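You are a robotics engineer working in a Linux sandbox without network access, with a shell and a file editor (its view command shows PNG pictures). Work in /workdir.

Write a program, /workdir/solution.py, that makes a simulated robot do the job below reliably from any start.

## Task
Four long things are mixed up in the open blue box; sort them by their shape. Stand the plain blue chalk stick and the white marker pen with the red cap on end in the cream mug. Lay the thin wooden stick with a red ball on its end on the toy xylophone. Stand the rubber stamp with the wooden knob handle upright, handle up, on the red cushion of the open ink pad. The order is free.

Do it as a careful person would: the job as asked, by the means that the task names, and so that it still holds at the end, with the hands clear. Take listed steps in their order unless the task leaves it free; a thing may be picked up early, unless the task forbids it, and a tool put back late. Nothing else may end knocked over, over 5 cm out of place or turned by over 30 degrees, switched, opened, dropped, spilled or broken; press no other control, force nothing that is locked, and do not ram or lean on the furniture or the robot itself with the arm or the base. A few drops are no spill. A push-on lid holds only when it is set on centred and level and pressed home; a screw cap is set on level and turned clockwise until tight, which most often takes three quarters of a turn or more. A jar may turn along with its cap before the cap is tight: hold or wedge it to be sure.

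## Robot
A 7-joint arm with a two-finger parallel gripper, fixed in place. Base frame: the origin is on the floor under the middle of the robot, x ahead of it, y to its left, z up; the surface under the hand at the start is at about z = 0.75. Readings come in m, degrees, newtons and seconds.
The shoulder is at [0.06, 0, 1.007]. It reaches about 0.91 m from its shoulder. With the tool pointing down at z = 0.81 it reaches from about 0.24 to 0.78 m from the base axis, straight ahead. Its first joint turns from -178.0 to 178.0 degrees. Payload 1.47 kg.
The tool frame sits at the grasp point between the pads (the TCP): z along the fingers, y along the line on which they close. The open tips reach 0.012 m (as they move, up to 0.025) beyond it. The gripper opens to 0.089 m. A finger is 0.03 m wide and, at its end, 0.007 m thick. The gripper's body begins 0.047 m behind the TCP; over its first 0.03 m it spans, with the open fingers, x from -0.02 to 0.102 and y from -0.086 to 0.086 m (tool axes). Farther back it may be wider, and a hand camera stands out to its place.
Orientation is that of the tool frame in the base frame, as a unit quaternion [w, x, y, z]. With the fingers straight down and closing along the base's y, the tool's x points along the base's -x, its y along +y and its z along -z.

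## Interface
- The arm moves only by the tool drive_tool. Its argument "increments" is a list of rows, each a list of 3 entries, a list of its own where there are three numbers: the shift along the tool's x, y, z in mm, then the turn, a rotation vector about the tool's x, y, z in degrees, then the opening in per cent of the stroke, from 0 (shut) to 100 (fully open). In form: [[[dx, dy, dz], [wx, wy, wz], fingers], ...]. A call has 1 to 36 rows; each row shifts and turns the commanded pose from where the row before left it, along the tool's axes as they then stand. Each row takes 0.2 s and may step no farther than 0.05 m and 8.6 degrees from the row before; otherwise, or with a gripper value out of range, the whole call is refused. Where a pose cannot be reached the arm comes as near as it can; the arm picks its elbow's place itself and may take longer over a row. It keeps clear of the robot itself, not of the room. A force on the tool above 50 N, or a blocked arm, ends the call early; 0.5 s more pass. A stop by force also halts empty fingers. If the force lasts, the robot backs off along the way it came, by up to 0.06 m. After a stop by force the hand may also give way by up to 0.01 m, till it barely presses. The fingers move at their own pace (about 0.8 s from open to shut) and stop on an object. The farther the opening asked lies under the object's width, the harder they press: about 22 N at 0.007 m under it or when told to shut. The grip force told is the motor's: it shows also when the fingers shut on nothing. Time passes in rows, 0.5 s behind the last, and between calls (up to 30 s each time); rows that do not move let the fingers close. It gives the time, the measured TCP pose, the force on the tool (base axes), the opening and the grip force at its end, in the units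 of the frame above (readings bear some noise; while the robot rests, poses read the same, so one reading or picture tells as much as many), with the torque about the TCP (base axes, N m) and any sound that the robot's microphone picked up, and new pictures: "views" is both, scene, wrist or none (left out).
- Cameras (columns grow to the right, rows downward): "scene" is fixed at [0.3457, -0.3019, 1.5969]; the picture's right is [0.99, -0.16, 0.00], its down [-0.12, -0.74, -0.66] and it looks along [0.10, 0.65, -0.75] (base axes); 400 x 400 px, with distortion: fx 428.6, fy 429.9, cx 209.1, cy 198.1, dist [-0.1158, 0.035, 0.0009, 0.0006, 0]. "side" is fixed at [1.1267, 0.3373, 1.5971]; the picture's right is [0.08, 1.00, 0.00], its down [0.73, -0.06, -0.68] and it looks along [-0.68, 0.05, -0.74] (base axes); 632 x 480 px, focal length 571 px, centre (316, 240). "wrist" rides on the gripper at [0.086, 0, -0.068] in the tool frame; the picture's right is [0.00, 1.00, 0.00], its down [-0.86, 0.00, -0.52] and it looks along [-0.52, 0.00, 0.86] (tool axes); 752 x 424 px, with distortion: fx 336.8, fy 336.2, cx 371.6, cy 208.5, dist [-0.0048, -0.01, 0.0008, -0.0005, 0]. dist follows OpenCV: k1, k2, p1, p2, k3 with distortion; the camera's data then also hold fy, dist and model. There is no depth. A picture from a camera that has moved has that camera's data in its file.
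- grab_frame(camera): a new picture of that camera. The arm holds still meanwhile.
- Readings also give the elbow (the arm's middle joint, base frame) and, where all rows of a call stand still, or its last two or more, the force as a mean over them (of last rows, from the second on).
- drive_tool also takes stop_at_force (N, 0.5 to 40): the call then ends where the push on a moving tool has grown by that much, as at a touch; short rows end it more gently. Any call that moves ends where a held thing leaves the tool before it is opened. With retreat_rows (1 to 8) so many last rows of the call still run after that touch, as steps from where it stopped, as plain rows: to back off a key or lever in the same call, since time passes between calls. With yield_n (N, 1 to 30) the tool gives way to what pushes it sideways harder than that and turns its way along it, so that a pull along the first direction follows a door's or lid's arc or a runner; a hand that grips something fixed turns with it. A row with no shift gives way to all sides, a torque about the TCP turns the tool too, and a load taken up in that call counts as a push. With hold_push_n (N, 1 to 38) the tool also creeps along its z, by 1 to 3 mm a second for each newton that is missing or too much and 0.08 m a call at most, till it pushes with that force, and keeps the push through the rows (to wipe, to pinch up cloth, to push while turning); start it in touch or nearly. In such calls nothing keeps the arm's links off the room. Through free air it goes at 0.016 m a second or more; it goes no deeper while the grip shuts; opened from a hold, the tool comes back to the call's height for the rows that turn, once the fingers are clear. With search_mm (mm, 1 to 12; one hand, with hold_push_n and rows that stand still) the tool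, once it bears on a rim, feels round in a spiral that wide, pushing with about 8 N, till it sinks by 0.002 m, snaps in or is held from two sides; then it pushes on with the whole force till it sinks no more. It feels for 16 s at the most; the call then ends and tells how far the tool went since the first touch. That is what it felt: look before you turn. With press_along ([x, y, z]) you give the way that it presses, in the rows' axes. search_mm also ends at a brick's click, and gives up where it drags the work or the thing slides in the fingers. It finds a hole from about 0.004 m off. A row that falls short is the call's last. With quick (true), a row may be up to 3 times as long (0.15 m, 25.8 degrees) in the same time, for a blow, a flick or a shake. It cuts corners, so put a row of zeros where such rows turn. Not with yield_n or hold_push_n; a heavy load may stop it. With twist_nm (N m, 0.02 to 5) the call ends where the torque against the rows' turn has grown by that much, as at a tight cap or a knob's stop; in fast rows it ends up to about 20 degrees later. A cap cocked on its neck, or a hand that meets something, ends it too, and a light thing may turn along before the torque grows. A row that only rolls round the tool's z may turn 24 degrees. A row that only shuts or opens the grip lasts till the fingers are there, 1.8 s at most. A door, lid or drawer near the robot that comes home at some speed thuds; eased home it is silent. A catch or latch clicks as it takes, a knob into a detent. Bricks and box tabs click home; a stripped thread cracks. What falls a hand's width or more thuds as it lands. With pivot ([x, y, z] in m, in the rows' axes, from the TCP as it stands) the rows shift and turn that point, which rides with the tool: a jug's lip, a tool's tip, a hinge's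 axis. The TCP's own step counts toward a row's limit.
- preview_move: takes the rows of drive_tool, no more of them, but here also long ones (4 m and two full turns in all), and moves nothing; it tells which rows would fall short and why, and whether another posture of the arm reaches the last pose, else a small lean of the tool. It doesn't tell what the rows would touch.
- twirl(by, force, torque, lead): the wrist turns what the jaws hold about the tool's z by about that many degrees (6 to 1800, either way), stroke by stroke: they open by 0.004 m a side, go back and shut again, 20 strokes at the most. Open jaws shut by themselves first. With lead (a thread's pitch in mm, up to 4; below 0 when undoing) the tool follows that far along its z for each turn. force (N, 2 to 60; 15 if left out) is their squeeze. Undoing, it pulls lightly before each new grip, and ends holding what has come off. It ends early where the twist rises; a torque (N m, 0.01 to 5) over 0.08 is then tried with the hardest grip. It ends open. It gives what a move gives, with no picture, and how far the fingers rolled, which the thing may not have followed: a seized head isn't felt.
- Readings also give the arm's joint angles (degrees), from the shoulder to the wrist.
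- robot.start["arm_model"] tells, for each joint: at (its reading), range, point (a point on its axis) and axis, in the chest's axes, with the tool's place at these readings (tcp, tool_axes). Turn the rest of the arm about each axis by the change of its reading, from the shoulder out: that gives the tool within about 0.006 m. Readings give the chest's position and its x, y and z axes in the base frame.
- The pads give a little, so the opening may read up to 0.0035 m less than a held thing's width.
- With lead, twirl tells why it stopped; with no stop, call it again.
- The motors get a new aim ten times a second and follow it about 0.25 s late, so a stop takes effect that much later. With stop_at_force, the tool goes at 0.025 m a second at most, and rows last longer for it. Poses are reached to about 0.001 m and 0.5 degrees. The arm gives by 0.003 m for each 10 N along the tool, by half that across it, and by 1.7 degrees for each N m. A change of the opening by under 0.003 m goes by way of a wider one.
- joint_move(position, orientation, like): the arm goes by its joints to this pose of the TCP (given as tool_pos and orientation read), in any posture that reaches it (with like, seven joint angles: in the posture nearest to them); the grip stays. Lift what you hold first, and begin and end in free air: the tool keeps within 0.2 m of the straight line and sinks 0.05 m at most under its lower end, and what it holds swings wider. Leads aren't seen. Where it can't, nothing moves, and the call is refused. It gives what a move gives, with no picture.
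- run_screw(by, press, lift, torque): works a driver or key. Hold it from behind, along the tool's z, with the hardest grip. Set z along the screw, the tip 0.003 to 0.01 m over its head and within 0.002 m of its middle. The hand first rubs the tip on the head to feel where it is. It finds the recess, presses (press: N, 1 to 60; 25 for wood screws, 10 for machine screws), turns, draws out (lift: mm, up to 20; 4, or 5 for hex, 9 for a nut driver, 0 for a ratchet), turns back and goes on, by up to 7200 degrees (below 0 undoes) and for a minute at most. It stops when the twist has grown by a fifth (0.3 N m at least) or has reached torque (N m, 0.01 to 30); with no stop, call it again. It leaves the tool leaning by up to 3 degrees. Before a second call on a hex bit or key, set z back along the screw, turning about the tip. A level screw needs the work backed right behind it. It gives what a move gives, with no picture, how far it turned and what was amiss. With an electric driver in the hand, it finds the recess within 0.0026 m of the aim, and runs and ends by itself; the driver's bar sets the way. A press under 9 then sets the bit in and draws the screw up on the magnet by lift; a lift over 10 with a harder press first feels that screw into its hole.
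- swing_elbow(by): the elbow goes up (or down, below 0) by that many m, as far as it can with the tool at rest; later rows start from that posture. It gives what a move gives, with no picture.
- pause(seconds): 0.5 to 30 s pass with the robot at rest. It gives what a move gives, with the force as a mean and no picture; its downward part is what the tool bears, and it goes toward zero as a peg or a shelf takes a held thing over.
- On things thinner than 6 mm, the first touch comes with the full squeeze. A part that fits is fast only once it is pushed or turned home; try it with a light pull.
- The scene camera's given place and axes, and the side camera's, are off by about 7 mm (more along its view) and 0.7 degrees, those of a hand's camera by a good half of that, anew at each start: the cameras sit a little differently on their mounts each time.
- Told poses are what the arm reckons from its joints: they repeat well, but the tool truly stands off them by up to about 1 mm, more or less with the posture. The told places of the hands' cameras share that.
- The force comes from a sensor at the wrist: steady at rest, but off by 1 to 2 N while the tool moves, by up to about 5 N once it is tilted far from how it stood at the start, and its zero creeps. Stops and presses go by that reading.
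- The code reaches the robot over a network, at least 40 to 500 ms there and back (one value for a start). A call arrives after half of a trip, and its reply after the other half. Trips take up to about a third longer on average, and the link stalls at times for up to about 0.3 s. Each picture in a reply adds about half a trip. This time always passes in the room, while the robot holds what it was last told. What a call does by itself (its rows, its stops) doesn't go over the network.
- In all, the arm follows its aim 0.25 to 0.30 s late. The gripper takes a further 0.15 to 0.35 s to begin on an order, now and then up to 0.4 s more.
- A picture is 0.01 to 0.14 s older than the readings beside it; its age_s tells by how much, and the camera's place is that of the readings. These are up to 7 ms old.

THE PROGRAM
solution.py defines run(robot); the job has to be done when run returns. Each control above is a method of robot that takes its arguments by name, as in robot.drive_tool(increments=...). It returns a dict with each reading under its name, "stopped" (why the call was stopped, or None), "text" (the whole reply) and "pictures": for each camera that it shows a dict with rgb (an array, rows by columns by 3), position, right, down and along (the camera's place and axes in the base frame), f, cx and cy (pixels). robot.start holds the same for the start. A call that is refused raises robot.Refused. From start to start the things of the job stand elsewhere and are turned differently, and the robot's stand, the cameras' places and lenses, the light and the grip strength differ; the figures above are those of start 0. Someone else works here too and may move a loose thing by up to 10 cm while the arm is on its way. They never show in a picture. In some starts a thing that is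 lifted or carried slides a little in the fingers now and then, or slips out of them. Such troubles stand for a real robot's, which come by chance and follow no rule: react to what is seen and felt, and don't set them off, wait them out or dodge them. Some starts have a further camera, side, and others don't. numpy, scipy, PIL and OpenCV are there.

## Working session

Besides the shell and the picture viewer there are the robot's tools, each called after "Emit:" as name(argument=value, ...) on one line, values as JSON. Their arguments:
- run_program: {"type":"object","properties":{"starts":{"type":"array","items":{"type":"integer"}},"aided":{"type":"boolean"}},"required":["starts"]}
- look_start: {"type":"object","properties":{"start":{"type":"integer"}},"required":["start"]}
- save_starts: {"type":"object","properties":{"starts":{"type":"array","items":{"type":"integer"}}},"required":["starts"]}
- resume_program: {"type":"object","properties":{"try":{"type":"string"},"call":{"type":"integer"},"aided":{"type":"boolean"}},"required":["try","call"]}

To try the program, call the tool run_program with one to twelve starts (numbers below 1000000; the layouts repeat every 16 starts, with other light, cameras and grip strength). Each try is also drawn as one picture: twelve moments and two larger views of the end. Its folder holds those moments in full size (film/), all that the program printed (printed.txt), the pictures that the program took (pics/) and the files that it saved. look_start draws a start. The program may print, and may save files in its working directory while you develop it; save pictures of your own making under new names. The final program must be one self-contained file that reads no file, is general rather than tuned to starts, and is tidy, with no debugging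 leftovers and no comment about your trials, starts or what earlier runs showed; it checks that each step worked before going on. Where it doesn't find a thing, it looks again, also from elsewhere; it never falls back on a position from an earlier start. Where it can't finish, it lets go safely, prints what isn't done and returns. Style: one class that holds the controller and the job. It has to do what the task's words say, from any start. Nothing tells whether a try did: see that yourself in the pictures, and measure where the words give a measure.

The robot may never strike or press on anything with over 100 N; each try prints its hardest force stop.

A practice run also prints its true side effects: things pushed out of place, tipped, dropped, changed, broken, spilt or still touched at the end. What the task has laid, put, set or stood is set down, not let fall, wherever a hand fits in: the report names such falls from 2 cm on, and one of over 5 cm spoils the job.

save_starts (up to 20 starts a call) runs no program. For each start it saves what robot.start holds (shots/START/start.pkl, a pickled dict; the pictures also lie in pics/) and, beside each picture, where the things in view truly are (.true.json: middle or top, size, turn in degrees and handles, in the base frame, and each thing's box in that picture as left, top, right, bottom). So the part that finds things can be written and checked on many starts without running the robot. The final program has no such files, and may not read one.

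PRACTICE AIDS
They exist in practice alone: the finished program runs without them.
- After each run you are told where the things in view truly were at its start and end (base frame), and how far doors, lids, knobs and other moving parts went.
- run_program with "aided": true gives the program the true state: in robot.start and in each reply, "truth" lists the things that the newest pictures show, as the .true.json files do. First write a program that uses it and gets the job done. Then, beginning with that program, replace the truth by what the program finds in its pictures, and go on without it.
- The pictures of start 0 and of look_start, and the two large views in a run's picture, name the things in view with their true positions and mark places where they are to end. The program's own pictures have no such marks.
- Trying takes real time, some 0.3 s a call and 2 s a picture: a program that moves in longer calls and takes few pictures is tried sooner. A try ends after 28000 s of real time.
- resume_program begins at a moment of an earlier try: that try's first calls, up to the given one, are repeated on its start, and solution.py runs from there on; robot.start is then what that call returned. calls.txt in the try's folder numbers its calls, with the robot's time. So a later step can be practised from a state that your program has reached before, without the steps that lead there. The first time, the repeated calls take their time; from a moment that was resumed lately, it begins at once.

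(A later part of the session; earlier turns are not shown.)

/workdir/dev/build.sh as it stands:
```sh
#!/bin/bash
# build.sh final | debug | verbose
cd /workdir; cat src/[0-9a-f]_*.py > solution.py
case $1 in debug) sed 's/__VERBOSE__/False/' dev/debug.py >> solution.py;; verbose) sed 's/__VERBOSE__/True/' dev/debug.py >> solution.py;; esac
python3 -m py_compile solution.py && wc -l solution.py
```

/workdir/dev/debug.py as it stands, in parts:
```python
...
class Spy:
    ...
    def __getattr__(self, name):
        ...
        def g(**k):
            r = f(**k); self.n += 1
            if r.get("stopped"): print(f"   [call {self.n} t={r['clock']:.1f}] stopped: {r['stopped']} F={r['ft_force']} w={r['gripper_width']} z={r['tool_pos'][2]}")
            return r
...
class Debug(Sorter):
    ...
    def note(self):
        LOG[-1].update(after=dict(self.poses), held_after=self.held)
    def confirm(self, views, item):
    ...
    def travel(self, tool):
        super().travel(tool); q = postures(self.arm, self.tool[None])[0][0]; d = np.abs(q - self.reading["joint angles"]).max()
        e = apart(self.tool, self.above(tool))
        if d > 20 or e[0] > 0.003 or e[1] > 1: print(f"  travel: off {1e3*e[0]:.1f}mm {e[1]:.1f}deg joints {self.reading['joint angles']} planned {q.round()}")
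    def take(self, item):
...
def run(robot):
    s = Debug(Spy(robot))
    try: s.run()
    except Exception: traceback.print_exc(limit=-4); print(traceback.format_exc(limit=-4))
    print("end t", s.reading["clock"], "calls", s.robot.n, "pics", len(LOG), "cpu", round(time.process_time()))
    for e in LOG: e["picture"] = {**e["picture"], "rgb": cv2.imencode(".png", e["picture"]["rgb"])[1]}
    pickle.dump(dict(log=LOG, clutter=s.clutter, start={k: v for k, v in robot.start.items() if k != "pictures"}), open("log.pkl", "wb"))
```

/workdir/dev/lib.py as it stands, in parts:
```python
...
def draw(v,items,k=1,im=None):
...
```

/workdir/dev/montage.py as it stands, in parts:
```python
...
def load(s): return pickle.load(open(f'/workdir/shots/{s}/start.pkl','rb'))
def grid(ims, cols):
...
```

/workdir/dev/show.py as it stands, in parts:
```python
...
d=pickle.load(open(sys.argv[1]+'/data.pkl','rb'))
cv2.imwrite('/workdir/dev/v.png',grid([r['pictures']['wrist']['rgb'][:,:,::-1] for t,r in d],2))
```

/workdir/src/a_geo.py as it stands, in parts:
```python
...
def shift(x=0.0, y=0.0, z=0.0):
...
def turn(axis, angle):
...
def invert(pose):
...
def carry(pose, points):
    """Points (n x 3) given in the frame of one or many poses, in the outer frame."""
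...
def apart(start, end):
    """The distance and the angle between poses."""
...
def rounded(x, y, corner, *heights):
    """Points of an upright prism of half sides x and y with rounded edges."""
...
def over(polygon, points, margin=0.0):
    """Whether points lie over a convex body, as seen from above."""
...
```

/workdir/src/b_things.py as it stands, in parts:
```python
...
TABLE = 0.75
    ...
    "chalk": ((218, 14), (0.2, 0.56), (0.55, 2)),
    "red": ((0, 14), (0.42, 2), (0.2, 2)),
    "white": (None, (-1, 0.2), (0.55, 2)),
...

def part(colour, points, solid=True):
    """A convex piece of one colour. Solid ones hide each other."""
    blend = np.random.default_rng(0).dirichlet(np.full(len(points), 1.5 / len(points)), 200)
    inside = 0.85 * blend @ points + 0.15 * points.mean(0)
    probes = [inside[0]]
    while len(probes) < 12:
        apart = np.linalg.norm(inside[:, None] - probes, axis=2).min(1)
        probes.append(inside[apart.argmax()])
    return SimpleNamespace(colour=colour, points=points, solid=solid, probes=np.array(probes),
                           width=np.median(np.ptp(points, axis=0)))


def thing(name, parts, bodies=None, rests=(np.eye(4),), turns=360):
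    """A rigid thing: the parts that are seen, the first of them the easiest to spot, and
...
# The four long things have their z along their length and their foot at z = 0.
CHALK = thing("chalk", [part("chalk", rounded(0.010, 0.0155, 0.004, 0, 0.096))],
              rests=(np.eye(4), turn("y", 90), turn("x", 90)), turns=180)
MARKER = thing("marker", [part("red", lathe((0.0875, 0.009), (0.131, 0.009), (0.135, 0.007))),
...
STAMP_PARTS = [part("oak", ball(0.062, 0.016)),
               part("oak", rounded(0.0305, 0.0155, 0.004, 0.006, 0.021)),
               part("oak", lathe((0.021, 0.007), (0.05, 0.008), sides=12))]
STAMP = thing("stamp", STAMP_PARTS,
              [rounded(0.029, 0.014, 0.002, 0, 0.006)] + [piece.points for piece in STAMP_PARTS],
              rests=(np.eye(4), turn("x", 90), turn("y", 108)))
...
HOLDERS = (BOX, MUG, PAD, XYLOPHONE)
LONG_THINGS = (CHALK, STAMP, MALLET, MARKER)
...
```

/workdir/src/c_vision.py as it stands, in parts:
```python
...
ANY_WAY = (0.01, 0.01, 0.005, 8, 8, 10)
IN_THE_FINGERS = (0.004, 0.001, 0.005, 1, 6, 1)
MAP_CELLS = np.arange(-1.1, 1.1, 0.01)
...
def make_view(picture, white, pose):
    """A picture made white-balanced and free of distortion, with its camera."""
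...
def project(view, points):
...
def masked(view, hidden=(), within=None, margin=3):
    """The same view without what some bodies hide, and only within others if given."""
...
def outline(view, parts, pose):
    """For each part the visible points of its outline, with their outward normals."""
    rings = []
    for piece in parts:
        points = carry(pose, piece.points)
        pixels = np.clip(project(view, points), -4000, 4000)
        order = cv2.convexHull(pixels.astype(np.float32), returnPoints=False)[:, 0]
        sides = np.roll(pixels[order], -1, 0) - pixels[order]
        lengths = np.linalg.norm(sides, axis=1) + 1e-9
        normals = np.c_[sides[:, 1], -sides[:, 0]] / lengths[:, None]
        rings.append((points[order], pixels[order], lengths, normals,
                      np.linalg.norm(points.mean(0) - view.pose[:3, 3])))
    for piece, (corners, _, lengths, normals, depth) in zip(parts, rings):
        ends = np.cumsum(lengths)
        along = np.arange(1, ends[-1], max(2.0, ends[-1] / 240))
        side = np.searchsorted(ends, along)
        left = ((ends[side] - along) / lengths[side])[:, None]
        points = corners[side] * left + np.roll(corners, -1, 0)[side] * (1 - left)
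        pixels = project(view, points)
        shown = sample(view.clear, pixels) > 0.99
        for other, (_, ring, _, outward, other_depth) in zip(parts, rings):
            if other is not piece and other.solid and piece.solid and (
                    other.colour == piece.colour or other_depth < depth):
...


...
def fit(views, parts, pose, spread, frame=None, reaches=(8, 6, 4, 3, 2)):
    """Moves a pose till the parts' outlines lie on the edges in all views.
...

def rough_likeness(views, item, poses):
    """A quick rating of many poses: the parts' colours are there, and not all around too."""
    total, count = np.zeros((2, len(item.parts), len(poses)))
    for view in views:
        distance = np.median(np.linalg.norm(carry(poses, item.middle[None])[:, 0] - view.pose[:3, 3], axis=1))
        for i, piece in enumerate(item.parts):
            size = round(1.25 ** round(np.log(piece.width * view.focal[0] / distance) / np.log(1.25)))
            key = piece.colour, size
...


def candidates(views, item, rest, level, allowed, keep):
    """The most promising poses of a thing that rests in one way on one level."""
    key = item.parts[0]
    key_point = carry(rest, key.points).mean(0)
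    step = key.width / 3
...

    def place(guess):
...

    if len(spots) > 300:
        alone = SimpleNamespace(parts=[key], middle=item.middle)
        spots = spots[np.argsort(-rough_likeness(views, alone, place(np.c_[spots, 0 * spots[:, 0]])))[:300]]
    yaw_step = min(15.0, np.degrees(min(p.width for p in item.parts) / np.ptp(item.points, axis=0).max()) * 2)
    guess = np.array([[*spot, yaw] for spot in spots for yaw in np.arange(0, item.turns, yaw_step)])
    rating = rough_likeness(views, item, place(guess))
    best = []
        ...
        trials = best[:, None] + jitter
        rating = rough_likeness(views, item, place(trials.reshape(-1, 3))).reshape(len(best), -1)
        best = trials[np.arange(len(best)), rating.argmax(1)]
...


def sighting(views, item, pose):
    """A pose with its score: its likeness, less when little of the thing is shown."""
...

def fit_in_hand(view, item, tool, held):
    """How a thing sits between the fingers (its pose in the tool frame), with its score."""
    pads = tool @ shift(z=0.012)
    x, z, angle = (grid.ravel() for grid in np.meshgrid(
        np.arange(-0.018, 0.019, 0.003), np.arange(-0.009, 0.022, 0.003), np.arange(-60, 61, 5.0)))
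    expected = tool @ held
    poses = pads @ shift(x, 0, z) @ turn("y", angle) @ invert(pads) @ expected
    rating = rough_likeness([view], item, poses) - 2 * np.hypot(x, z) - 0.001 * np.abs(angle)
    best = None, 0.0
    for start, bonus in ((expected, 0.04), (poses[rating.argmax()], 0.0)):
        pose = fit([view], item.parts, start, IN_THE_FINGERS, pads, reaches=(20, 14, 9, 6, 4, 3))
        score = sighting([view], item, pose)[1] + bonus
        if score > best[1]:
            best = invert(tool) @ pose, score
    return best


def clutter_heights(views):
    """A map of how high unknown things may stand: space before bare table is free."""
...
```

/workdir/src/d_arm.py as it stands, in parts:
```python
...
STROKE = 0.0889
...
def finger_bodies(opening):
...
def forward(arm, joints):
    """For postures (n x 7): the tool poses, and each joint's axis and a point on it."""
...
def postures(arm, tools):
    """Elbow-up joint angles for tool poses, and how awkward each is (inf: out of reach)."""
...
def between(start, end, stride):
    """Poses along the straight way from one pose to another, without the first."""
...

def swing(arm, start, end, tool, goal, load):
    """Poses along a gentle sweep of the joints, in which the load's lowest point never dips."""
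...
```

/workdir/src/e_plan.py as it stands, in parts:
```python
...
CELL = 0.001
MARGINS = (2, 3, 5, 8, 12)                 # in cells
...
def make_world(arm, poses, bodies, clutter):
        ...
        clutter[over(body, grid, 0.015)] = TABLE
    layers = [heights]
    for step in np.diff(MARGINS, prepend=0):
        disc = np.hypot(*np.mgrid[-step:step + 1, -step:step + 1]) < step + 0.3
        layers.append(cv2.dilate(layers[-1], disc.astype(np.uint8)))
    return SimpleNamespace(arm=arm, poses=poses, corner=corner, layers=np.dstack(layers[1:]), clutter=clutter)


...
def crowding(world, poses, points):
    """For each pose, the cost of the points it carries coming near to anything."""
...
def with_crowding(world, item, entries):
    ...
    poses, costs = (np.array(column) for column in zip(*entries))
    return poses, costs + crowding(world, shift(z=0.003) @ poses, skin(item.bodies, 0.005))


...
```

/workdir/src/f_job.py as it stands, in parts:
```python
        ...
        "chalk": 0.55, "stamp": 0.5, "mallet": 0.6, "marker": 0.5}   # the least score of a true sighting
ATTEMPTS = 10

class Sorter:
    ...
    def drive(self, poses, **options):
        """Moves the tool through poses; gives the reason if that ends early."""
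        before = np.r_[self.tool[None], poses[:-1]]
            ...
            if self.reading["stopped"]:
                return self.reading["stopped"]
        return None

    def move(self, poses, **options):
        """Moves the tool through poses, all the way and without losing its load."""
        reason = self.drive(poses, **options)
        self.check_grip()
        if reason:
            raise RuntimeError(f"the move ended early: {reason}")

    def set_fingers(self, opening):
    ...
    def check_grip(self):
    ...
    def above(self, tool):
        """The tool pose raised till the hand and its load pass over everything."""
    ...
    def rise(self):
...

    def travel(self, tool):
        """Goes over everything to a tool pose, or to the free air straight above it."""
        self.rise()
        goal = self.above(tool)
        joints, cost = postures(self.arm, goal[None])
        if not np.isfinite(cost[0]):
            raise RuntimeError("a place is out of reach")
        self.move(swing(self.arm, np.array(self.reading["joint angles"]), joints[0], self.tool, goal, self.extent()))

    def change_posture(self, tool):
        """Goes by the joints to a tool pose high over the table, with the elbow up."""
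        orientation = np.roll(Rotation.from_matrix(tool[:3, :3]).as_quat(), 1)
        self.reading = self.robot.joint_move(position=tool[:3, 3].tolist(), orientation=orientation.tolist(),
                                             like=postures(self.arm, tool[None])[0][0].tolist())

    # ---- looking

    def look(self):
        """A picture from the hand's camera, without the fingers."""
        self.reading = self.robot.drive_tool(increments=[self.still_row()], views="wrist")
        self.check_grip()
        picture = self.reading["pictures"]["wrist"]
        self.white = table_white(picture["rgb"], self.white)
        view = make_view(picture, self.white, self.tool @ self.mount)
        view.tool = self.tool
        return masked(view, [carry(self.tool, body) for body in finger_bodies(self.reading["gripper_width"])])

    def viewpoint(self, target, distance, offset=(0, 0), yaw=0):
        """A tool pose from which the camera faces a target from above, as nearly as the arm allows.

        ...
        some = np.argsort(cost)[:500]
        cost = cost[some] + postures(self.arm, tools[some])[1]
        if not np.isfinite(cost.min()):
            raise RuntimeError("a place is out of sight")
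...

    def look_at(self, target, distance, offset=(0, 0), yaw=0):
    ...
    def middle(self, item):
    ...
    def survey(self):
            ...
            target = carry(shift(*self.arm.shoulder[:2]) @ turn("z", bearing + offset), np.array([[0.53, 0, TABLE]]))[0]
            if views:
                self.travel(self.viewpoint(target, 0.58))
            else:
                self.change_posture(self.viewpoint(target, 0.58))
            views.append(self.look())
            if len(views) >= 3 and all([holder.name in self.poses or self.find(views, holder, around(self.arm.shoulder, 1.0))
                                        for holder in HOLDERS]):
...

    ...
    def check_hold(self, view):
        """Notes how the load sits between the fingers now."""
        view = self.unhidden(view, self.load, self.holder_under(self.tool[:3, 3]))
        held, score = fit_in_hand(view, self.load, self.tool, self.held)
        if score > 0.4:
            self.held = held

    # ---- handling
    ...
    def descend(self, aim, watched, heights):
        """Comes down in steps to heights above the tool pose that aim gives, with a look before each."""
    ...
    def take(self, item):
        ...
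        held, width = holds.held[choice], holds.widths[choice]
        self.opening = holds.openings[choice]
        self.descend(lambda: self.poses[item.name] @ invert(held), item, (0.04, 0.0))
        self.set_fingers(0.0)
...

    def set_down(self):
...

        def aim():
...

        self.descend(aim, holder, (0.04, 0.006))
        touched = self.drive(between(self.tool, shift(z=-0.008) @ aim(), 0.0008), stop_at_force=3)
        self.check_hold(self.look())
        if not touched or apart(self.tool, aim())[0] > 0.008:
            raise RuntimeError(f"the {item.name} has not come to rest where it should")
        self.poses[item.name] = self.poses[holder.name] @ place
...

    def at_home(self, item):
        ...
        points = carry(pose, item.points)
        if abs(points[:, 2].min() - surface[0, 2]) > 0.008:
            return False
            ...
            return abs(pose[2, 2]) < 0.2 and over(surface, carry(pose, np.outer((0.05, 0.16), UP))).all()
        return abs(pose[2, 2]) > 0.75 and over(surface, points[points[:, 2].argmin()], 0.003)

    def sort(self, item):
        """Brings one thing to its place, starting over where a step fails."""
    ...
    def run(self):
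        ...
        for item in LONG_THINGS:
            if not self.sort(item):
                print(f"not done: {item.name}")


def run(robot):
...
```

```bash
cd /workdir && cut -c1-170 runs/007_start0/printed.txt | sed -n '131,190p' | grep -v "travel:" ; cat >> dev/lib.py <<'EOF'
ITEMS={i.name:i for i in HOLDERS+LONG_THINGS}
def loadlog(run):
    d=glob.glob(f'/workdir/runs/{run}/log.pkl') or sorted(glob.glob(f'/workdir/runs/{run}*/log.pkl'))
    return pickle.load(open(d[-1],'rb'))
def view_of(L,n,mount=None):
    e=L['log'][n]; pic={**e['picture'],'rgb':cv2.imdecode(e['picture']['rgb'],1)}
    if mount is None: mount=L['log'][-1]['mount']
    v=make_view(pic,e['white'],e['tool']@mount); v.tool=e['tool']; v.number=n; v.e=e; v.raw=pic['rgb']
    return masked(v,[carry(e['tool'],b) for b in finger_bodies(e['width'])])
EOF
cat > dev/sv.py <<'EOF'
# sv.py run cols n n n ... : logged views with the believed outlines
from lib import *
L=loadlog(sys.argv[1]); ims=[]
for n in sys.argv[3:]:
    n=int(n); v=view_of(L,n); e=v.e; P=e.get('after',e['poses']); items=[(ITEMS[k].parts,p) for k,p in P.items() if k!=e['load']]
    if e['load']: items.append((ITEMS[e['load']].parts,e['tool']@e.get('held_after',e['held'])))
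    im=draw(v,items); cs,_=cv2.findContours((v.clear<.5).astype(np.uint8),cv2.RETR_LIST,cv2.CHAIN_APPROX_SIMPLE); cv2.drawContours(im,cs,-1,(255,0,255),1)
    cv2.putText(im,str(n),(8,24),0,.7,(0,255,255),2); ims.append(im)
cv2.imwrite('/workdir/dev/v.png',grid(ims,int(sys.argv[2])))
EOF
cd dev && python3 sv.py 007_start0 2 6 10 60 61 62 64
```

```text
  hold stamp v74 0.68/1.00 moved 1.3mm 1.4deg w=0.0313 err [ -2.3  -3.1 -10.1] tilt 7
stamp: the stamp has not come to rest where it should
  confirm ink pad v[75, 76] True 0.56/0.85 moved 0.2mm 0.0deg err [-0.9  0.2]
set stamp call 172 t=418 lean 32 w=0.0313 grip=21.8
  hold stamp v77 0.63/1.00 moved 2.8mm 1.9deg w=0.0309 err [-1.9 -1.7 -9.3] tilt 8
  confirm ink pad v[77] True 0.65/0.53 moved 0.2mm 0.0deg err [-0.9 -0. ]
  hold stamp v78 0.62/1.00 moved 0.8mm 0.8deg w=0.0309 err [-2.  -1.9 -8.4] tilt 6
  confirm ink pad v[78] True 0.48/0.60 moved 0.4mm 0.3deg err [-0.6 -0.3]
   [call 178 t=433.7] stopped: stopped in row 19: the force on the tool changed by as much as was asked; the commanded pose now lies on the row's line, as far along as th
  hold stamp v79 0.52/0.97 moved 2.0mm 1.7deg w=0.0304 err [-2.8 -1.5 -6.9] tilt 7
  confirm stamp v[80, 81] True 0.75/1.00 moved 4.3mm 4.6deg err [-0.3  0.9 -0. ] tilt 0
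  confirm mallet v[82, 83] True 0.90/1.00 moved 0.4mm 0.1deg err [ 0.2  0.2 -3.5] tilt 0
  confirm xylophone v[84, 85] True 1.00/1.00 moved 5.6mm 0.1deg err [-0.3  0.4 -1. ] tilt 0
take mallet call 193 t=458
  confirm mallet v[86] True 0.84/1.00 moved 0.4mm 0.0deg err [-0.2  0.2 -3.5] tilt 0
  confirm mallet v[87] True 0.73/0.94 moved 0.2mm 0.2deg err [-0.1  0.4 -3.5] tilt 0
  hold mallet v88 0.86/0.79 moved 1.5mm 3.9deg w=0.008 err [ 0.4 -0.  -2. ] tilt 2
set mallet call 201 t=478 lean 16 w=0.008 grip=22.4
mallet: no clear way to move the mallet
  confirm xylophone v[89, 90] True 0.76/0.85 moved 0.1mm 0.1deg err [-0.4  0.3 -1. ] tilt 0
set mallet call 206 t=486 lean 32 w=0.008 grip=21.8
mallet: no clear way to move the mallet
  confirm xylophone v[91, 92] True 0.74/0.85 moved 0.3mm 0.0deg err [-0.2  0.5 -1. ] tilt 0
set mallet call 210 t=493 lean 32 w=0.008 grip=21.7
mallet: no clear way to move the mallet
  confirm xylophone v[93, 94] True 0.74/0.85 moved 0.2mm 0.0deg err [-0.3  0.7 -1. ] tilt 0
set mallet call 214 t=499 lean 32 w=0.008 grip=22.2
mallet: no clear way to move the mallet
  confirm xylophone v[95, 96] True 0.74/0.85 moved 0.4mm 0.0deg err [ 0.   0.6 -1. ] tilt 0
set mallet call 218 t=505 lean 32 w=0.008 grip=22.1
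mallet: no clear way to move the mallet
  confirm xylophone v[97, 98] True 0.74/0.85 moved 0.1mm 0.0deg err [ 0.   0.7 -1. ] tilt 0
set mallet call 222 t=511 lean 32 w=0.008 grip=22.5
mallet: no clear way to move the mallet
  confirm xylophone v[99, 100] True 0.74/0.85 moved 0.3mm 0.1deg err [-0.3  0.6 -1. ] tilt 0
set mallet call 226 t=518 lean 31 w=0.008 grip=21.4
mallet: no clear way to move the mallet
  confirm xylophone v[101, 102] True 0.73/0.85 moved 0.3mm 0.0deg err [-0.4  0.4 -1. ] tilt 0
set mallet call 230 t=524 lean 32 w=0.008 grip=21.9
mallet: no clear way to move the mallet
  confirm xylophone v[103, 104] True 0.73/0.85 moved 0.4mm 0.0deg err [-0.2  0.8 -1. ] tilt 0
set mallet call 234 t=530 lean 32 w=0.008 grip=22.3
mallet: no clear way to move the mallet
  confirm xylophone v[105, 106] True 0.73/0.85 moved 0.4mm 0.0deg err [-0.2  0.5 -1. ] tilt 0
set mallet call 238 t=536 lean 32 w=0.008 grip=22.3
mallet: no clear way to move the mallet
```

View /workdir/dev/v.png

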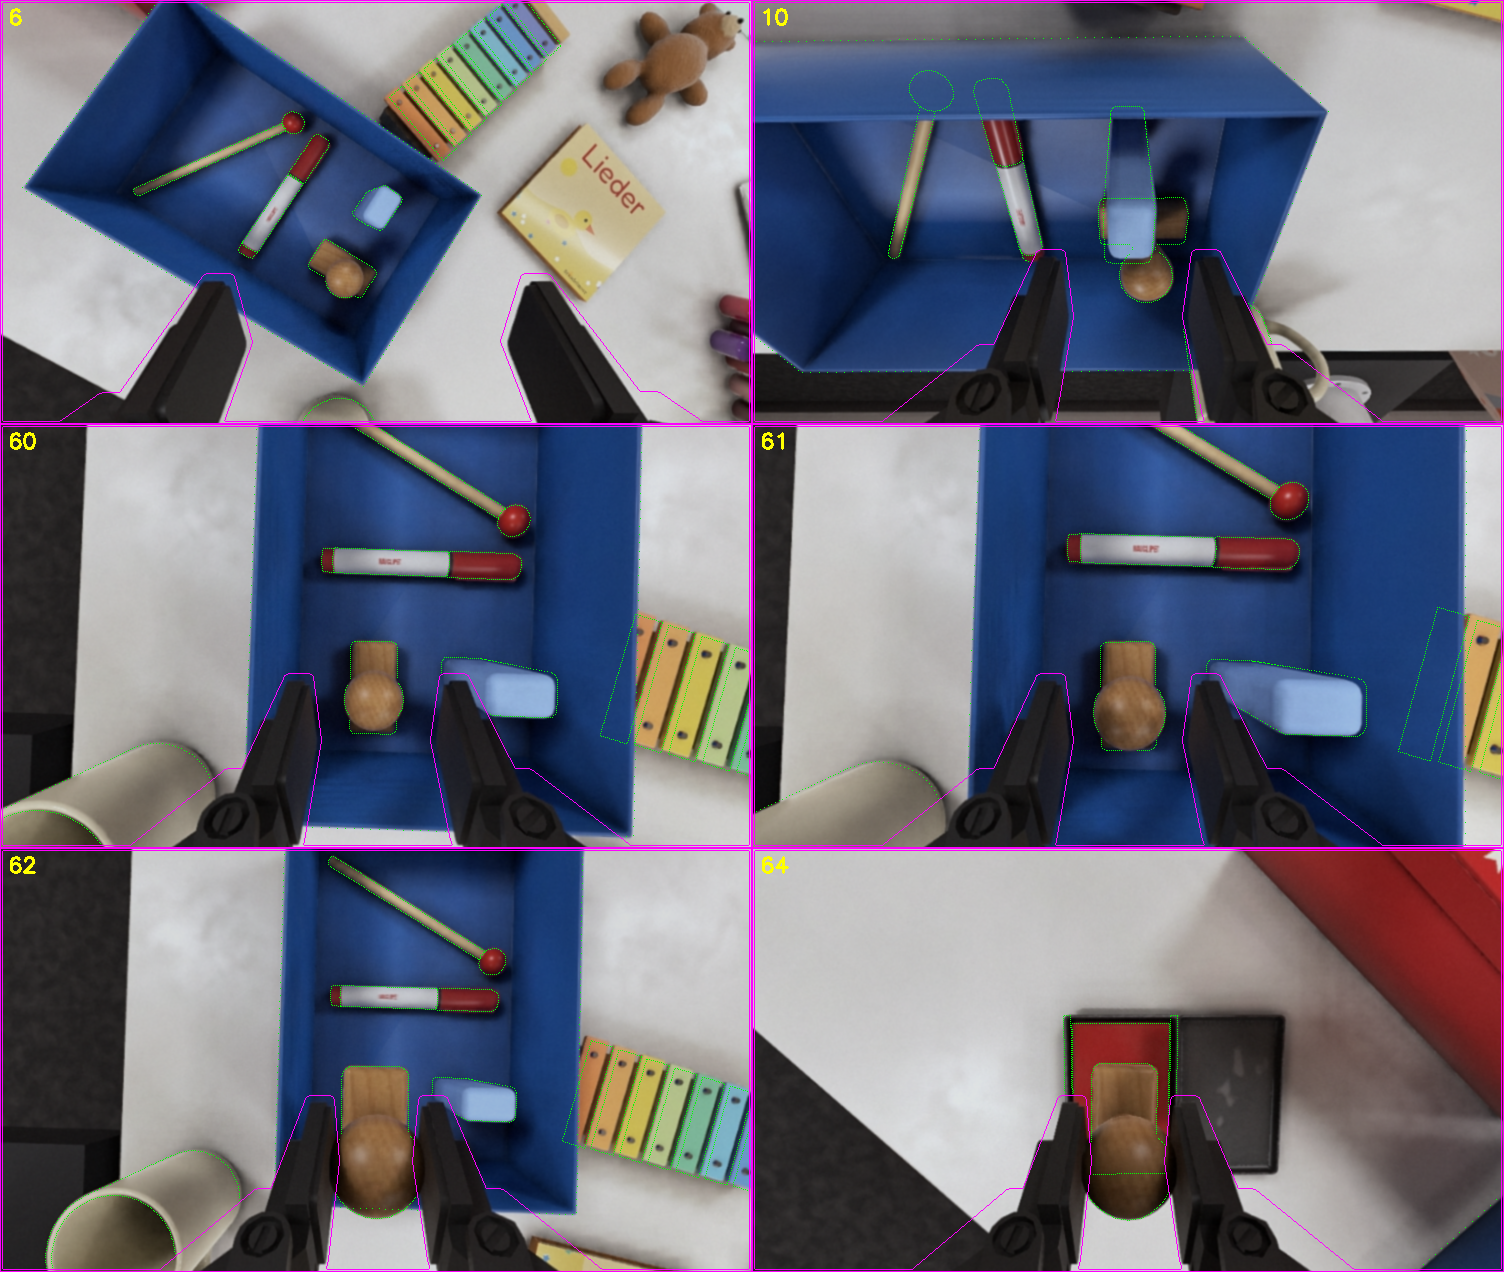

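```bash
cd /workdir && head -c 1800 runs/004_start5/calls.txt; echo; grep -n "178\b" runs/007_start0/calls.txt | cut -c1-200 | head -3; grep "call 178" runs/007_start0/printed.txt; python3 - <<'EOF'
import pickle,numpy as np
D=pickle.load(open('/workdir/runs/004_start5/data.pkl','rb'))
for (t,r),(t2,r2) in zip(D,D[1:]): print(round(r2['clock']-r['clock'],1), np.round(np.subtract(r2['joint angles'],r['joint angles'])))
print(pickle.load(open('/workdir/shots/0/start.pkl','rb'))['arm_model']['range'])
EOF
cd dev; cat > z.py <<'EOF'
from lib import *
L=loadlog('007_start0'); ims=[]
for n in (61,62,63,80,81,57):
    v=view_of(L,n); t=[t for t in v.e['truth'] if t['name']=='rubber stamp'][0]; print(t)
    pose=shift(*t['centre'])@turn('z',t['yaw'])@shift(z=-.039)
    k=4; im=draw(v,[(STAMP.parts,pose)],k); c=project(v,np.array(t['centre'])).astype(int)
    im=np.pad(im,((400,400),(400,400),(0,0)))[c[1]*k+400-330:c[1]*k+400+400,c[0]*k+400-250:c[0]*k+400+250]; ims.append(im)
cv2.imwrite('v.png',grid(ims,3))
EOF
python3 z.py
```

```text
1 3.0 s joint_move
2 3.9 s drive_tool
3 5.7 s joint_move
4 6.6 s drive_tool
5 9.2 s joint_move
6 10.9 s drive_tool
7 13.5 s joint_move
8 14.4 s drive_tool
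9 17.9 s joint_move
10 18.8 s drive_tool
11 23.2 s joint_move
12 24.1 s drive_tool
13 26.8 s joint_move
14 27.7 s drive_tool
15 29.6 s joint_move
16 30.5 s drive_tool
17 32.5 s joint_move
18 33.4 s drive_tool
19 35.5 s joint_move
20 36.4 s drive_tool

68:68 178.6 s drive_tool
178:178 433.7 s drive_tool
   [call 178 t=433.7] stopped: stopped in row 19: the force on the tool changed by as much as was asked; the commanded pose now lies on the row's line, as far along as the tool got F=[-0.2, 0.1, 0.6] w=0.0304 z=0.8409
2.7 [44. -0.  1.  0.  1. -0. -0.]
4.3 [43.  0.  2. -0.  1.  0. -1.]
3.5 [-43.  -7.  -2.  33.  -0. -18.   0.]
4.4 [  0.  26.   4. -31. -11.  28.  87.]
5.3 [  -0.    0.   -8.   -0.   20.    0. -173.]
3.6 [  4.  19.   0. -23.  -9.  10.  86.]
2.8 [-48. -39.   3.  47.  -1. -14.   1.]
2.9 [ 28.  36.   2. -17.  -0. -47.   0.]
3.0 [ 51.   4.  -2.  13.  -2. -34.   2.]
[[-175.0, 175.0], [-116.0, 118.0], [-175.0, 175.0], [-3.0, 181.0], [-175.0, 175.0], [-95.0, 178.0], [-175.0, 175.0]]
{'name': 'rubber stamp', 'centre': [0.42, 0.265, 0.793], 'size': [0.062, 0.032, 0.078], 'yaw': -90.0, 'tilt': 0, 'foot_top_z': [0.754, 0.832], 'handles': [[0.42, 0.265, 0.815]]}
{'name': 'rubber stamp', 'centre': [0.42, 0.265, 0.908], 'size': [0.062, 0.032, 0.078], 'yaw': -90.0, 'tilt': 1, 'foot_top_z': [0.869, 0.947], 'handles': [[0.421, 0.265, 0.93]]}
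{'name': 'rubber stamp', 'centre': [0.34, 0.742, 0.914], 'size': [0.062, 0.032, 0.078], 'yaw': -137.0, 'tilt': 3, 'foot_top_z': [0.874, 0.955], 'handles': [[0.341, 0.742, 0.936]]}
{'name': 'rubber stamp', 'centre': [0.34, 0.743, 0.803], 'size': [0.062, 0.032, 0.078], 'yaw': -123.0, 'tilt': 0, 'foot_top_z': [0.764, 0.842], 'handles': [[0.34, 0.743, 0.825]]}
{'name': 'rubber stamp', 'centre': [0.34, 0.743, 0.803], 'size': [0.062, 0.032, 0.078], 'yaw': -123.0, 'tilt': 0, 'foot_top_z': [0.764, 0.842], 'handles': [[0.34, 0.743, 0.825]]}
{'name': 'rubber stamp', 'centre': [0.42, 0.265, 0.793], 'size': [0.062, 0.032, 0.078], 'yaw': -90.0, 'tilt': 0, 'foot_top_z': [0.754, 0.832], 'handles': [[0.42, 0.265, 0.815]]}
```

View /workdir/dev/v.png

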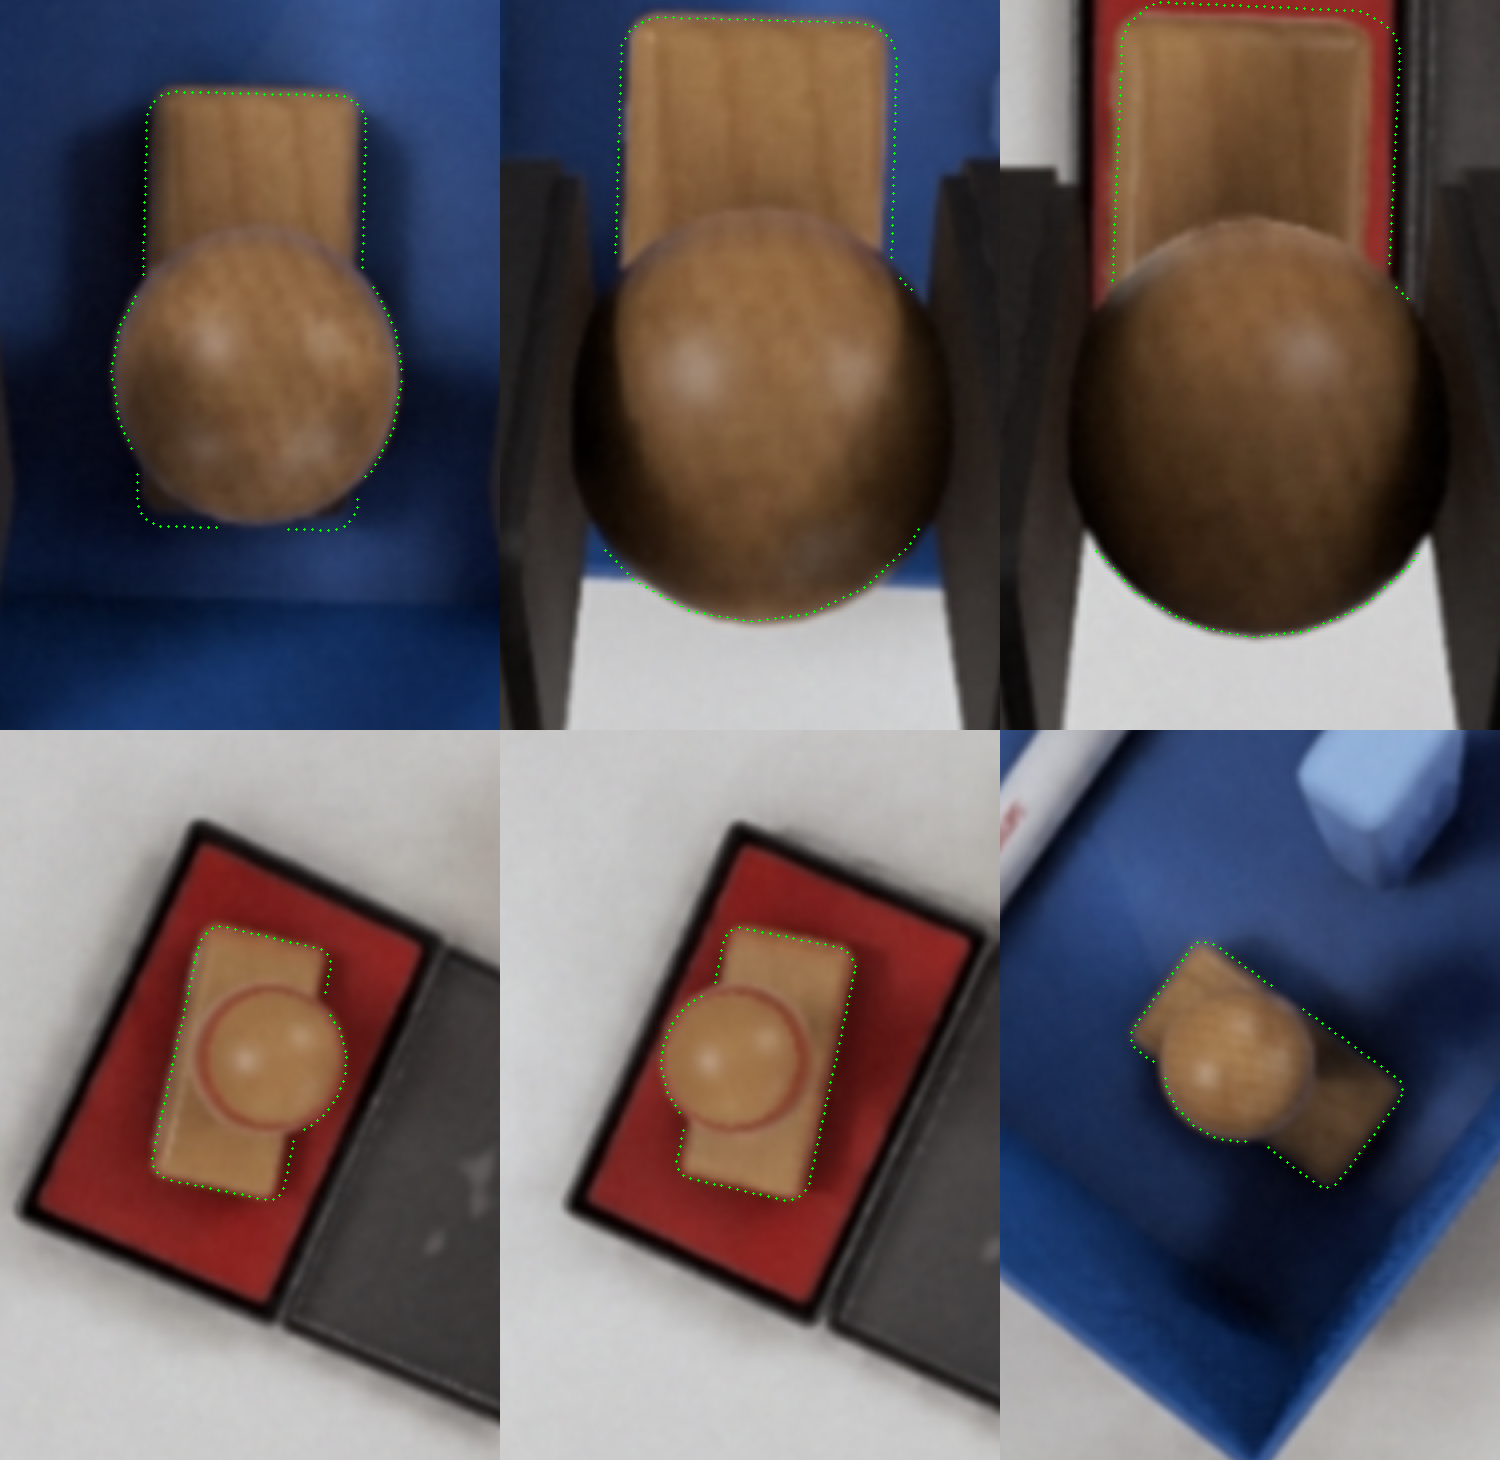

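```bash
cd /workdir && python3 - <<'EOF'
def edit(p,*pairs):
    s=open(p).read()
    for a,b in pairs:
        assert s.count(a)==1,(p,a,s.count(a)); s=s.replace(a,b)
    open(p,'w').write(s)
open('dev/ed.py','w').write('''def edit(p,*pairs):
    p='/workdir/'+p; s=open(p).read()
    for a,b in pairs:
        assert s.count(a)==1,(p,a,s.count(a)); s=s.replace(a,b)
    open(p,'w').write(s)
def swap(p,a,b,new):
    """replace from a up to (not including) b"""
    p='/workdir/'+p; s=open(p).read(); i=s.index(a); j=s.index(b,i+1) if b else len(s)
    open(p,'w').write(s[:i]+new+s[j:])
''')
exec(open('dev/ed.py').read())
edit('src/b_things.py',
('''    "red": ((0, 14)''','''    "shaded chalk": ((218, 16), (0.15, 0.62), (0.12, 2)),
    "red": ((0, 14)'''),
('''def part(colour, points, solid=True):
    """A convex piece of one colour. Solid ones hide each other."""''','''def part(colour, points, solid=True, normal=None):
    """A convex piece of one colour. Solid ones hide each other; one with a normal is a face."""'''),
('''    return SimpleNamespace(colour=colour, points=points, solid=solid, probes=np.array(probes),
                           width=np.median(np.ptp(points, axis=0)))
''','''    return SimpleNamespace(colour=colour, points=points, solid=solid, normal=normal, probes=np.array(probes),
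                           width=np.median(np.ptp(points, axis=0)))


def faces(colour, points):
    """The six faces of a block with rounded edges."""
    return [part(colour, points[points @ normal > (points @ normal).max() - 0.003], normal=normal)
            for normal in np.r_[np.eye(3), -np.eye(3)]]


def lit(parts, pose):
    """The parts without those faces that don't look up and so may lie in the shade."""
    return [piece for piece in parts if piece.normal is None or pose[2, :3] @ piece.normal > 0.6]
'''),
('''CHALK = thing("chalk", [part("chalk", rounded(0.010, 0.0155, 0.004, 0, 0.096))],
''','''CHALK_BODY = rounded(0.010, 0.0155, 0.004, 0, 0.096)
CHALK = thing("chalk", faces("chalk", CHALK_BODY) + [part("shaded chalk", CHALK_BODY, solid=False)], [CHALK_BODY],
'''),
('rounded(0.0305, 0.0155, 0.004, 0.006, 0.021)','rounded(0.03, 0.0148, 0.003, 0.006, 0.02)'),
)
edit('src/c_vision.py',
('IN_THE_FINGERS = (0.004, 0.001, 0.005, 1, 6, 1)','IN_THE_FINGERS = (0.001, 0.0005, 0.001, 0.3, 1.5, 0.3)'),
('''    rings = []
    for piece in parts:
''','''    parts = [piece for piece in lit(parts, pose) if piece.normal is None or
             (carry(invert(pose), view.pose[None, :3, 3])[0] - piece.points[0]) @ piece.normal > 0.01]
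    rings = []
    for piece in parts:
'''),
('''def rough_likeness(views, item, poses):
    """A quick rating of many poses: the parts' colours are there, and not all around too."""
    total, count = np.zeros((2, len(item.parts), len(poses)))
    for view in views:
        distance = np.median(np.linalg.norm(carry(poses, item.middle[None])[:, 0] - view.pose[:3, 3], axis=1))
        for i, piece in enumerate(item.parts):
''','''def rough_likeness(views, parts, poses):
    """A quick rating of many poses: the parts' colours are there, and not all around too."""
    total, count = np.zeros((2, len(parts), len(poses)))
    for view in views:
        distance = np.median(np.linalg.norm(carry(poses, parts[0].probes[:1])[:, 0] - view.pose[:3, 3], axis=1))
        for i, piece in enumerate(parts):
'''),
('''    key = item.parts[0]
''','''    parts = lit(item.parts, rest)
    key = parts[0]
'''),
('''        alone = SimpleNamespace(parts=[key], middle=item.middle)
        spots = spots[np.argsort(-rough_likeness(views, alone,''','''        spots = spots[np.argsort(-rough_likeness(views, [key],'''),
('min(p.width for p in item.parts)','min(p.width for p in parts)'),
('rating = rough_likeness(views, item, place(guess))','rating = rough_likeness(views, parts, place(guess))'),
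('rough_likeness(views, item, place(trials','rough_likeness(views, parts, place(trials'),
)
swap('src/c_vision.py','def fit_in_hand','def clutter_heights','''def fit_in_hand(view, item, tool, held):
    """How a thing sits between the fingers: as before, unless the view plainly shows otherwise."""
    pads, expected = tool @ shift(z=0.012), tool @ held
    x, z, angle = (grid.ravel() for grid in np.meshgrid(
        np.arange(-0.018, 0.019, 0.003), np.arange(-0.012, 0.028, 0.003), np.arange(-60, 61, 5.0)))
    poses = pads @ shift(x, 0, z) @ turn("y", angle) @ invert(pads) @ expected
    rating = rough_likeness([view], lit(item.parts, expected), poses) - 3 * np.hypot(x, z) - 0.001 * np.abs(angle)
    near, far = (sighting([view], item, fit([view], item.parts, start, IN_THE_FINGERS, pads, (16, 10, 6, 4, 3)))
                 for start in (expected, poses[rating.argmax()]))
    pose, score = far if far[1] > near[1] + 0.06 else near
    moved = np.linalg.norm(project(view, carry(pose, item.points)) - project(view, carry(expected, item.points)), axis=1)
    return invert(tool) @ pose if score > 0.45 and moved.max() > 5 else held


''')
swap('src/d_arm.py','def swing(',None,'')
s=open('src/d_arm.py').read().rstrip()+'\n'; open('src/d_arm.py','w').write(s)
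edit('src/e_plan.py',
('''    layers = [heights]
    for step in np.diff(MARGINS, prepend=0):
        disc = np.hypot(*np.mgrid[-step:step + 1, -step:step + 1]) < step + 0.3
        layers.append(cv2.dilate(layers[-1], disc.astype(np.uint8)))
    return SimpleNamespace(arm=arm, poses=poses, corner=corner, layers=np.dstack(layers[1:]), clutter=clutter)
''','''    layers = []
    for margin, step in zip(MARGINS, np.diff(MARGINS, prepend=0)):
        disc = np.hypot(*np.mgrid[-step:step + 1, -step:step + 1]) < step + 0.3
        heights = cv2.dilate(heights, disc.astype(np.uint8))
        # Tall things are also kept away from upward; low surfaces are there to be touched.
        layers.append(np.where(heights > TABLE + 0.06, heights + margin * CELL, heights - 0.003))
    return SimpleNamespace(arm=arm, poses=poses, corner=corner, layers=np.dstack(layers), clutter=clutter - 0.003)
'''),
('crowding(world, shift(z=0.003) @ poses, skin','crowding(world, poses, skin'),
)
swap('src/f_job.py','    def travel(self','    # ---- looking','''    def travel(self, tool):
        """Goes over everything to a tool pose, or to the free air straight above it."""
        self.rise()
        self.swing(self.above(tool))

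    def swing(self, goal, splits=3):
        """Goes by the joints, elbow up; by way of a higher pose where the hand would dip or stray."""
        joints, cost = postures(self.arm, goal[None])
        if not np.isfinite(cost[0]):
            raise RuntimeError("a place is out of reach")
        way = forward(self.arm, np.linspace(self.reading["joint angles"], joints[0], 11))[0]
        dip = max(self.above(pose)[2, 3] - pose[2, 3] for pose in way)
        stray = np.linalg.norm(way[5, :3, 3] - (way[0] + way[-1])[:3, 3] / 2)
        if splits and (dip > 0.008 or stray > 0.12):
            self.swing(shift(z=dip / 2) @ self.above(way[5]), splits - 1)
            self.swing(goal, splits - 1)
            return
        orientation = np.roll(Rotation.from_matrix(goal[:3, :3]).as_quat(), 1)
        try:
            self.reading = self.robot.joint_move(position=goal[:3, 3].tolist(), orientation=orientation.tolist(),
                                                 like=joints[0].tolist())
        except self.robot.Refused as refusal:
            raise RuntimeError(f"the arm can't go there: {refusal}") from None
        self.check_move()

''')
edit('src/f_job.py',
('''        """Moves the tool through poses; gives the reason if that ends early."""''','''        """Moves the tool through poses, or till it is stopped."""'''),
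('''                return self.reading["stopped"]
        return None

    def move(self, poses, **options):
        """Moves the tool through poses, all the way and without losing its load."""
        reason = self.drive(poses, **options)
        self.check_grip()
        if reason:
            raise RuntimeError(f"the move ended early: {reason}")
''','''                break

    def check_move(self):
        self.check_grip()
        if self.reading["stopped"]:
            raise RuntimeError(f"a move has ended early: {self.reading['stopped']}")

    def move(self, poses, **options):
        """Moves the tool through poses, all the way and without losing its load."""
        self.drive(poses, **options)
        self.check_move()
'''),
('''        cost = cost[some] + postures(self.arm, tools[some])[1]
''','''        joints, awkward = postures(self.arm, tools[some])
        cost = cost[some] + awkward + np.abs(joints - self.reading["joint angles"]).max(1) / 300
'''),
('''            if views:
                self.travel(self.viewpoint(target, 0.58))
            else:
                self.change_posture(self.viewpoint(target, 0.58))
            views.append(self.look())
''','''            views.append(self.look_at(target, 0.58))
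'''),
('''        held, score = fit_in_hand(view, self.load, self.tool, self.held)
        if score > 0.4:
            self.held = held
''','''        self.held = fit_in_hand(view, self.load, self.tool, self.held)
'''),
('''        self.descend(aim, holder, (0.04, 0.006))
        touched = self.drive(between(self.tool, shift(z=-0.008) @ aim(), 0.0008), stop_at_force=3)
        self.check_hold(self.look())
        if not touched or apart(self.tool, aim())[0] > 0.008:
''','''        self.descend(aim, holder, (0.05, 0.015))
        self.drive(between(self.tool, shift(z=-0.012) @ aim(), 0.001), stop_at_force=3)
        touched = self.reading["stopped"]
        self.check_hold(self.look())
        if not touched or apart(self.tool, aim())[0] > 0.015:
'''),
('''        self.opening = holds.openings[choice]
''','''        self.set_fingers(holds.openings[choice])
'''),
('''        self.rise()
        self.opening = STROKE

    def at_home''','''        self.rise()
        self.set_fingers(STROKE)

    def at_home'''),
('''                    self.rise()
                    self.opening = STROKE
''','''                    self.rise()
                    self.set_fingers(STROKE)
'''),
('''            if not self.sort(item):
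                print(f"not done: {item.name}")
''','''            if not self.sort(item):
                print(f"not done: {item.name}")
                return
'''),
('ATTEMPTS = 10','ATTEMPTS = 4'),
('''        if abs(points[:, 2].min() - surface[0, 2]) > 0.008:''','''        if abs(points[:, 2].min() - surface[0, 2]) > 0.015:'''),
('over(surface, points[points[:, 2].argmin()], 0.003)','over(surface, self.middle(item))'),
)
edit('dev/debug.py',
('''stopped: {r['stopped']} F''','''stopped: {r['stopped'][:70]} F'''),
('traceback.print_exc(limit=-4); ',''),
('if d > 20 or e[0] > 0.003','if d > 12 or e[0] > 0.003'),
)
EOF
dev/build.sh verbose
```

```text
1253 solution.py
```

Emit:
run_program(starts=[0], aided=true)

```text
start 0: the program ran to its end; ended at 70 s after 37 calls; force stops 0; side effects: chalk tub chalk is still touched; picture: runs/008_start0/film.png
truly, at the start (base frame, m): chalk stick middle [0.485, 0.275, 0.802], turned -90.0 degrees; rubber stamp middle [0.42, 0.265, 0.793], turned -90.0 degrees; ink pad top [0.34, 0.74, 0.764], turned -135.0 degrees; marker pen middle [0.45, 0.35, 0.763], turned 0.0 degrees; xylophone mallet middle [0.45, 0.422, 0.765], turned -32.0 degrees; toy xylophone middle [0.653, 0.26, 0.771], turned -105.0 degrees; gift box middle [0.45, 0.35, 0.798], turned -90.0 degrees; mug middle [0.276, 0.163, 0.797], turned -74.0 degrees; gift box lid middle [0.599, 0.67, 0.839], turned -88.0 degrees
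truly, at the end (base frame, m): chalk stick middle [0.268, 0.17, 0.955], turned -110.0 degrees; rubber stamp middle [0.42, 0.265, 0.793], turned -90.0 degrees; ink pad top [0.34, 0.74, 0.764], turned -135.0 degrees; marker pen middle [0.45, 0.35, 0.763], turned 0.0 degrees; xylophone mallet middle [0.45, 0.422, 0.765], turned -32.0 degrees; toy xylophone middle [0.653, 0.26, 0.771], turned -105.0 degrees; mug middle [0.276, 0.163, 0.797], turned -74.0 degrees; gift box middle [0.45, 0.35, 0.798], turned -90.0 degrees; song book middle [0.611, 0.07, 0.756], turned -102.0 degrees
truly, parts that move: rear wheels turns from 0 (shut) to 360 (open) degrees: -0 at the start, -0 to -0 on the way, -0 at the end; front wheels turns from 0 (shut) to 360 (open) degrees: -0 at the start, -0 to -0 on the way, -0 at the end
p v[3, 4, 5] True 0.76/1.00 [0.42  0.266 0.793] err [0.3 1.1 0. ] tilt 0
  find mallet v[3, 4, 5] True 0.92/1.00 [0.45  0.423 0.761] err [ 0.1  0.9 -3.5] tilt 0
  find marker v[3, 4, 5] True 0.87/1.00 [0.45  0.352 0.763] err [0.2 1.9 0. ] tilt 0
  confirm chalk v[6, 7] True 0.67/1.00 moved 0.7mm 2.0deg err [-0.1  2.  -0. ] tilt 0
  confirm mug v[8, 9] True 0.92/1.00 moved 4.6mm 1.1deg err [0.7 0.2]
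take chalk call 20 t=40
  confirm chalk v[10] True 0.32/0.38 moved 0.0mm 0.0deg err [-0.1  2.  -0. ] tilt 0
  confirm chalk v[11] True 0.32/0.38 moved 0.0mm 0.0deg err [-0.1  2.  -0. ] tilt 0
  hold chalk v12 0.54/0.71 moved 0.0mm 0.0deg w=0.0195 err [ 0.7  0.6 -1.3] tilt 1
set chalk call 29 t=57 lean 0 w=0.0195 grip=22.5
  hold chalk v13 0.73/0.96 moved 21.8mm 11.4deg w=0.0195 err [ -2.3  -2.2 -22.5] tilt 1
  confirm mug v[13] True 0.81/0.83 moved 1.3mm 0.7deg err [0.2 1.4]
chalk: the way to the mug has changed
  confirm mug v[14, 15] False 0.55/0.88 moved 0.0mm 0.0deg err [0.3 0.6]
  find mug v[14, 15] False 0.00/0.00  
Traceback (most recent call last):
  File "solution.py", line 1164, in sort
    self.set_down()
    ~~~~~~~~~~~~~^^
  File "solution.py", line 1245, in set_down
    print(f"set {self.load.name} call {self.robot.n} t={self.reading['clock']:.0f} lean {np.degrees(np.arccos(-self.tool[2,2])):.0f} w={self.reading['gripper_width']} grip={self.reading['gripper_force']}"); super().set_down()
                                                                                                                                                                                                               ~~~~~~~~~~~~~~~~^^
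  File "solution.py", line 1130, in set_down
    self.descend(aim, holder, (0.05, 0.015))
    ~~~~~~~~~~~~^^^^^^^^^^^^^^^^^^^^^^^^^^^^
  File "solution.py", line 1101, in descend
    raise RuntimeError(f"the way to the {watched.name} has changed")
RuntimeError: the way to the mug has changed

During handling of the above exception, another exception occurred:

Traceback (most recent call last):
  File "solution.py", line 1249, in run
    try: s.run()
         ~~~~~^^
  File "solution.py", line 1178, in run
    if not self.sort(item):
           ~~~~~~~~~^^^^^^
  File "solution.py", line 1168, in sort
    self.locate(HOMES[item.name])
    ~~~~~~~~~~~^^^^^^^^^^^^^^^^^^
  File "solution.py", line 1074, in locate
    raise RuntimeError(f"the {item.name} is not to be seen")
RuntimeError: the mug is not to be seen

end t 69.4 calls 37 pics 16 cpu 5
```

```bash
cd /workdir/dev && python3 sv.py 008_start0 2 10 11 12 13 14 15; wc -l ../src/*
```

```text
  107 ../src/a_geo.py
  108 ../src/b_things.py
  340 ../src/c_vision.py
  108 ../src/d_arm.py
  192 ../src/e_plan.py
  329 ../src/f_job.py
 1184 total
```

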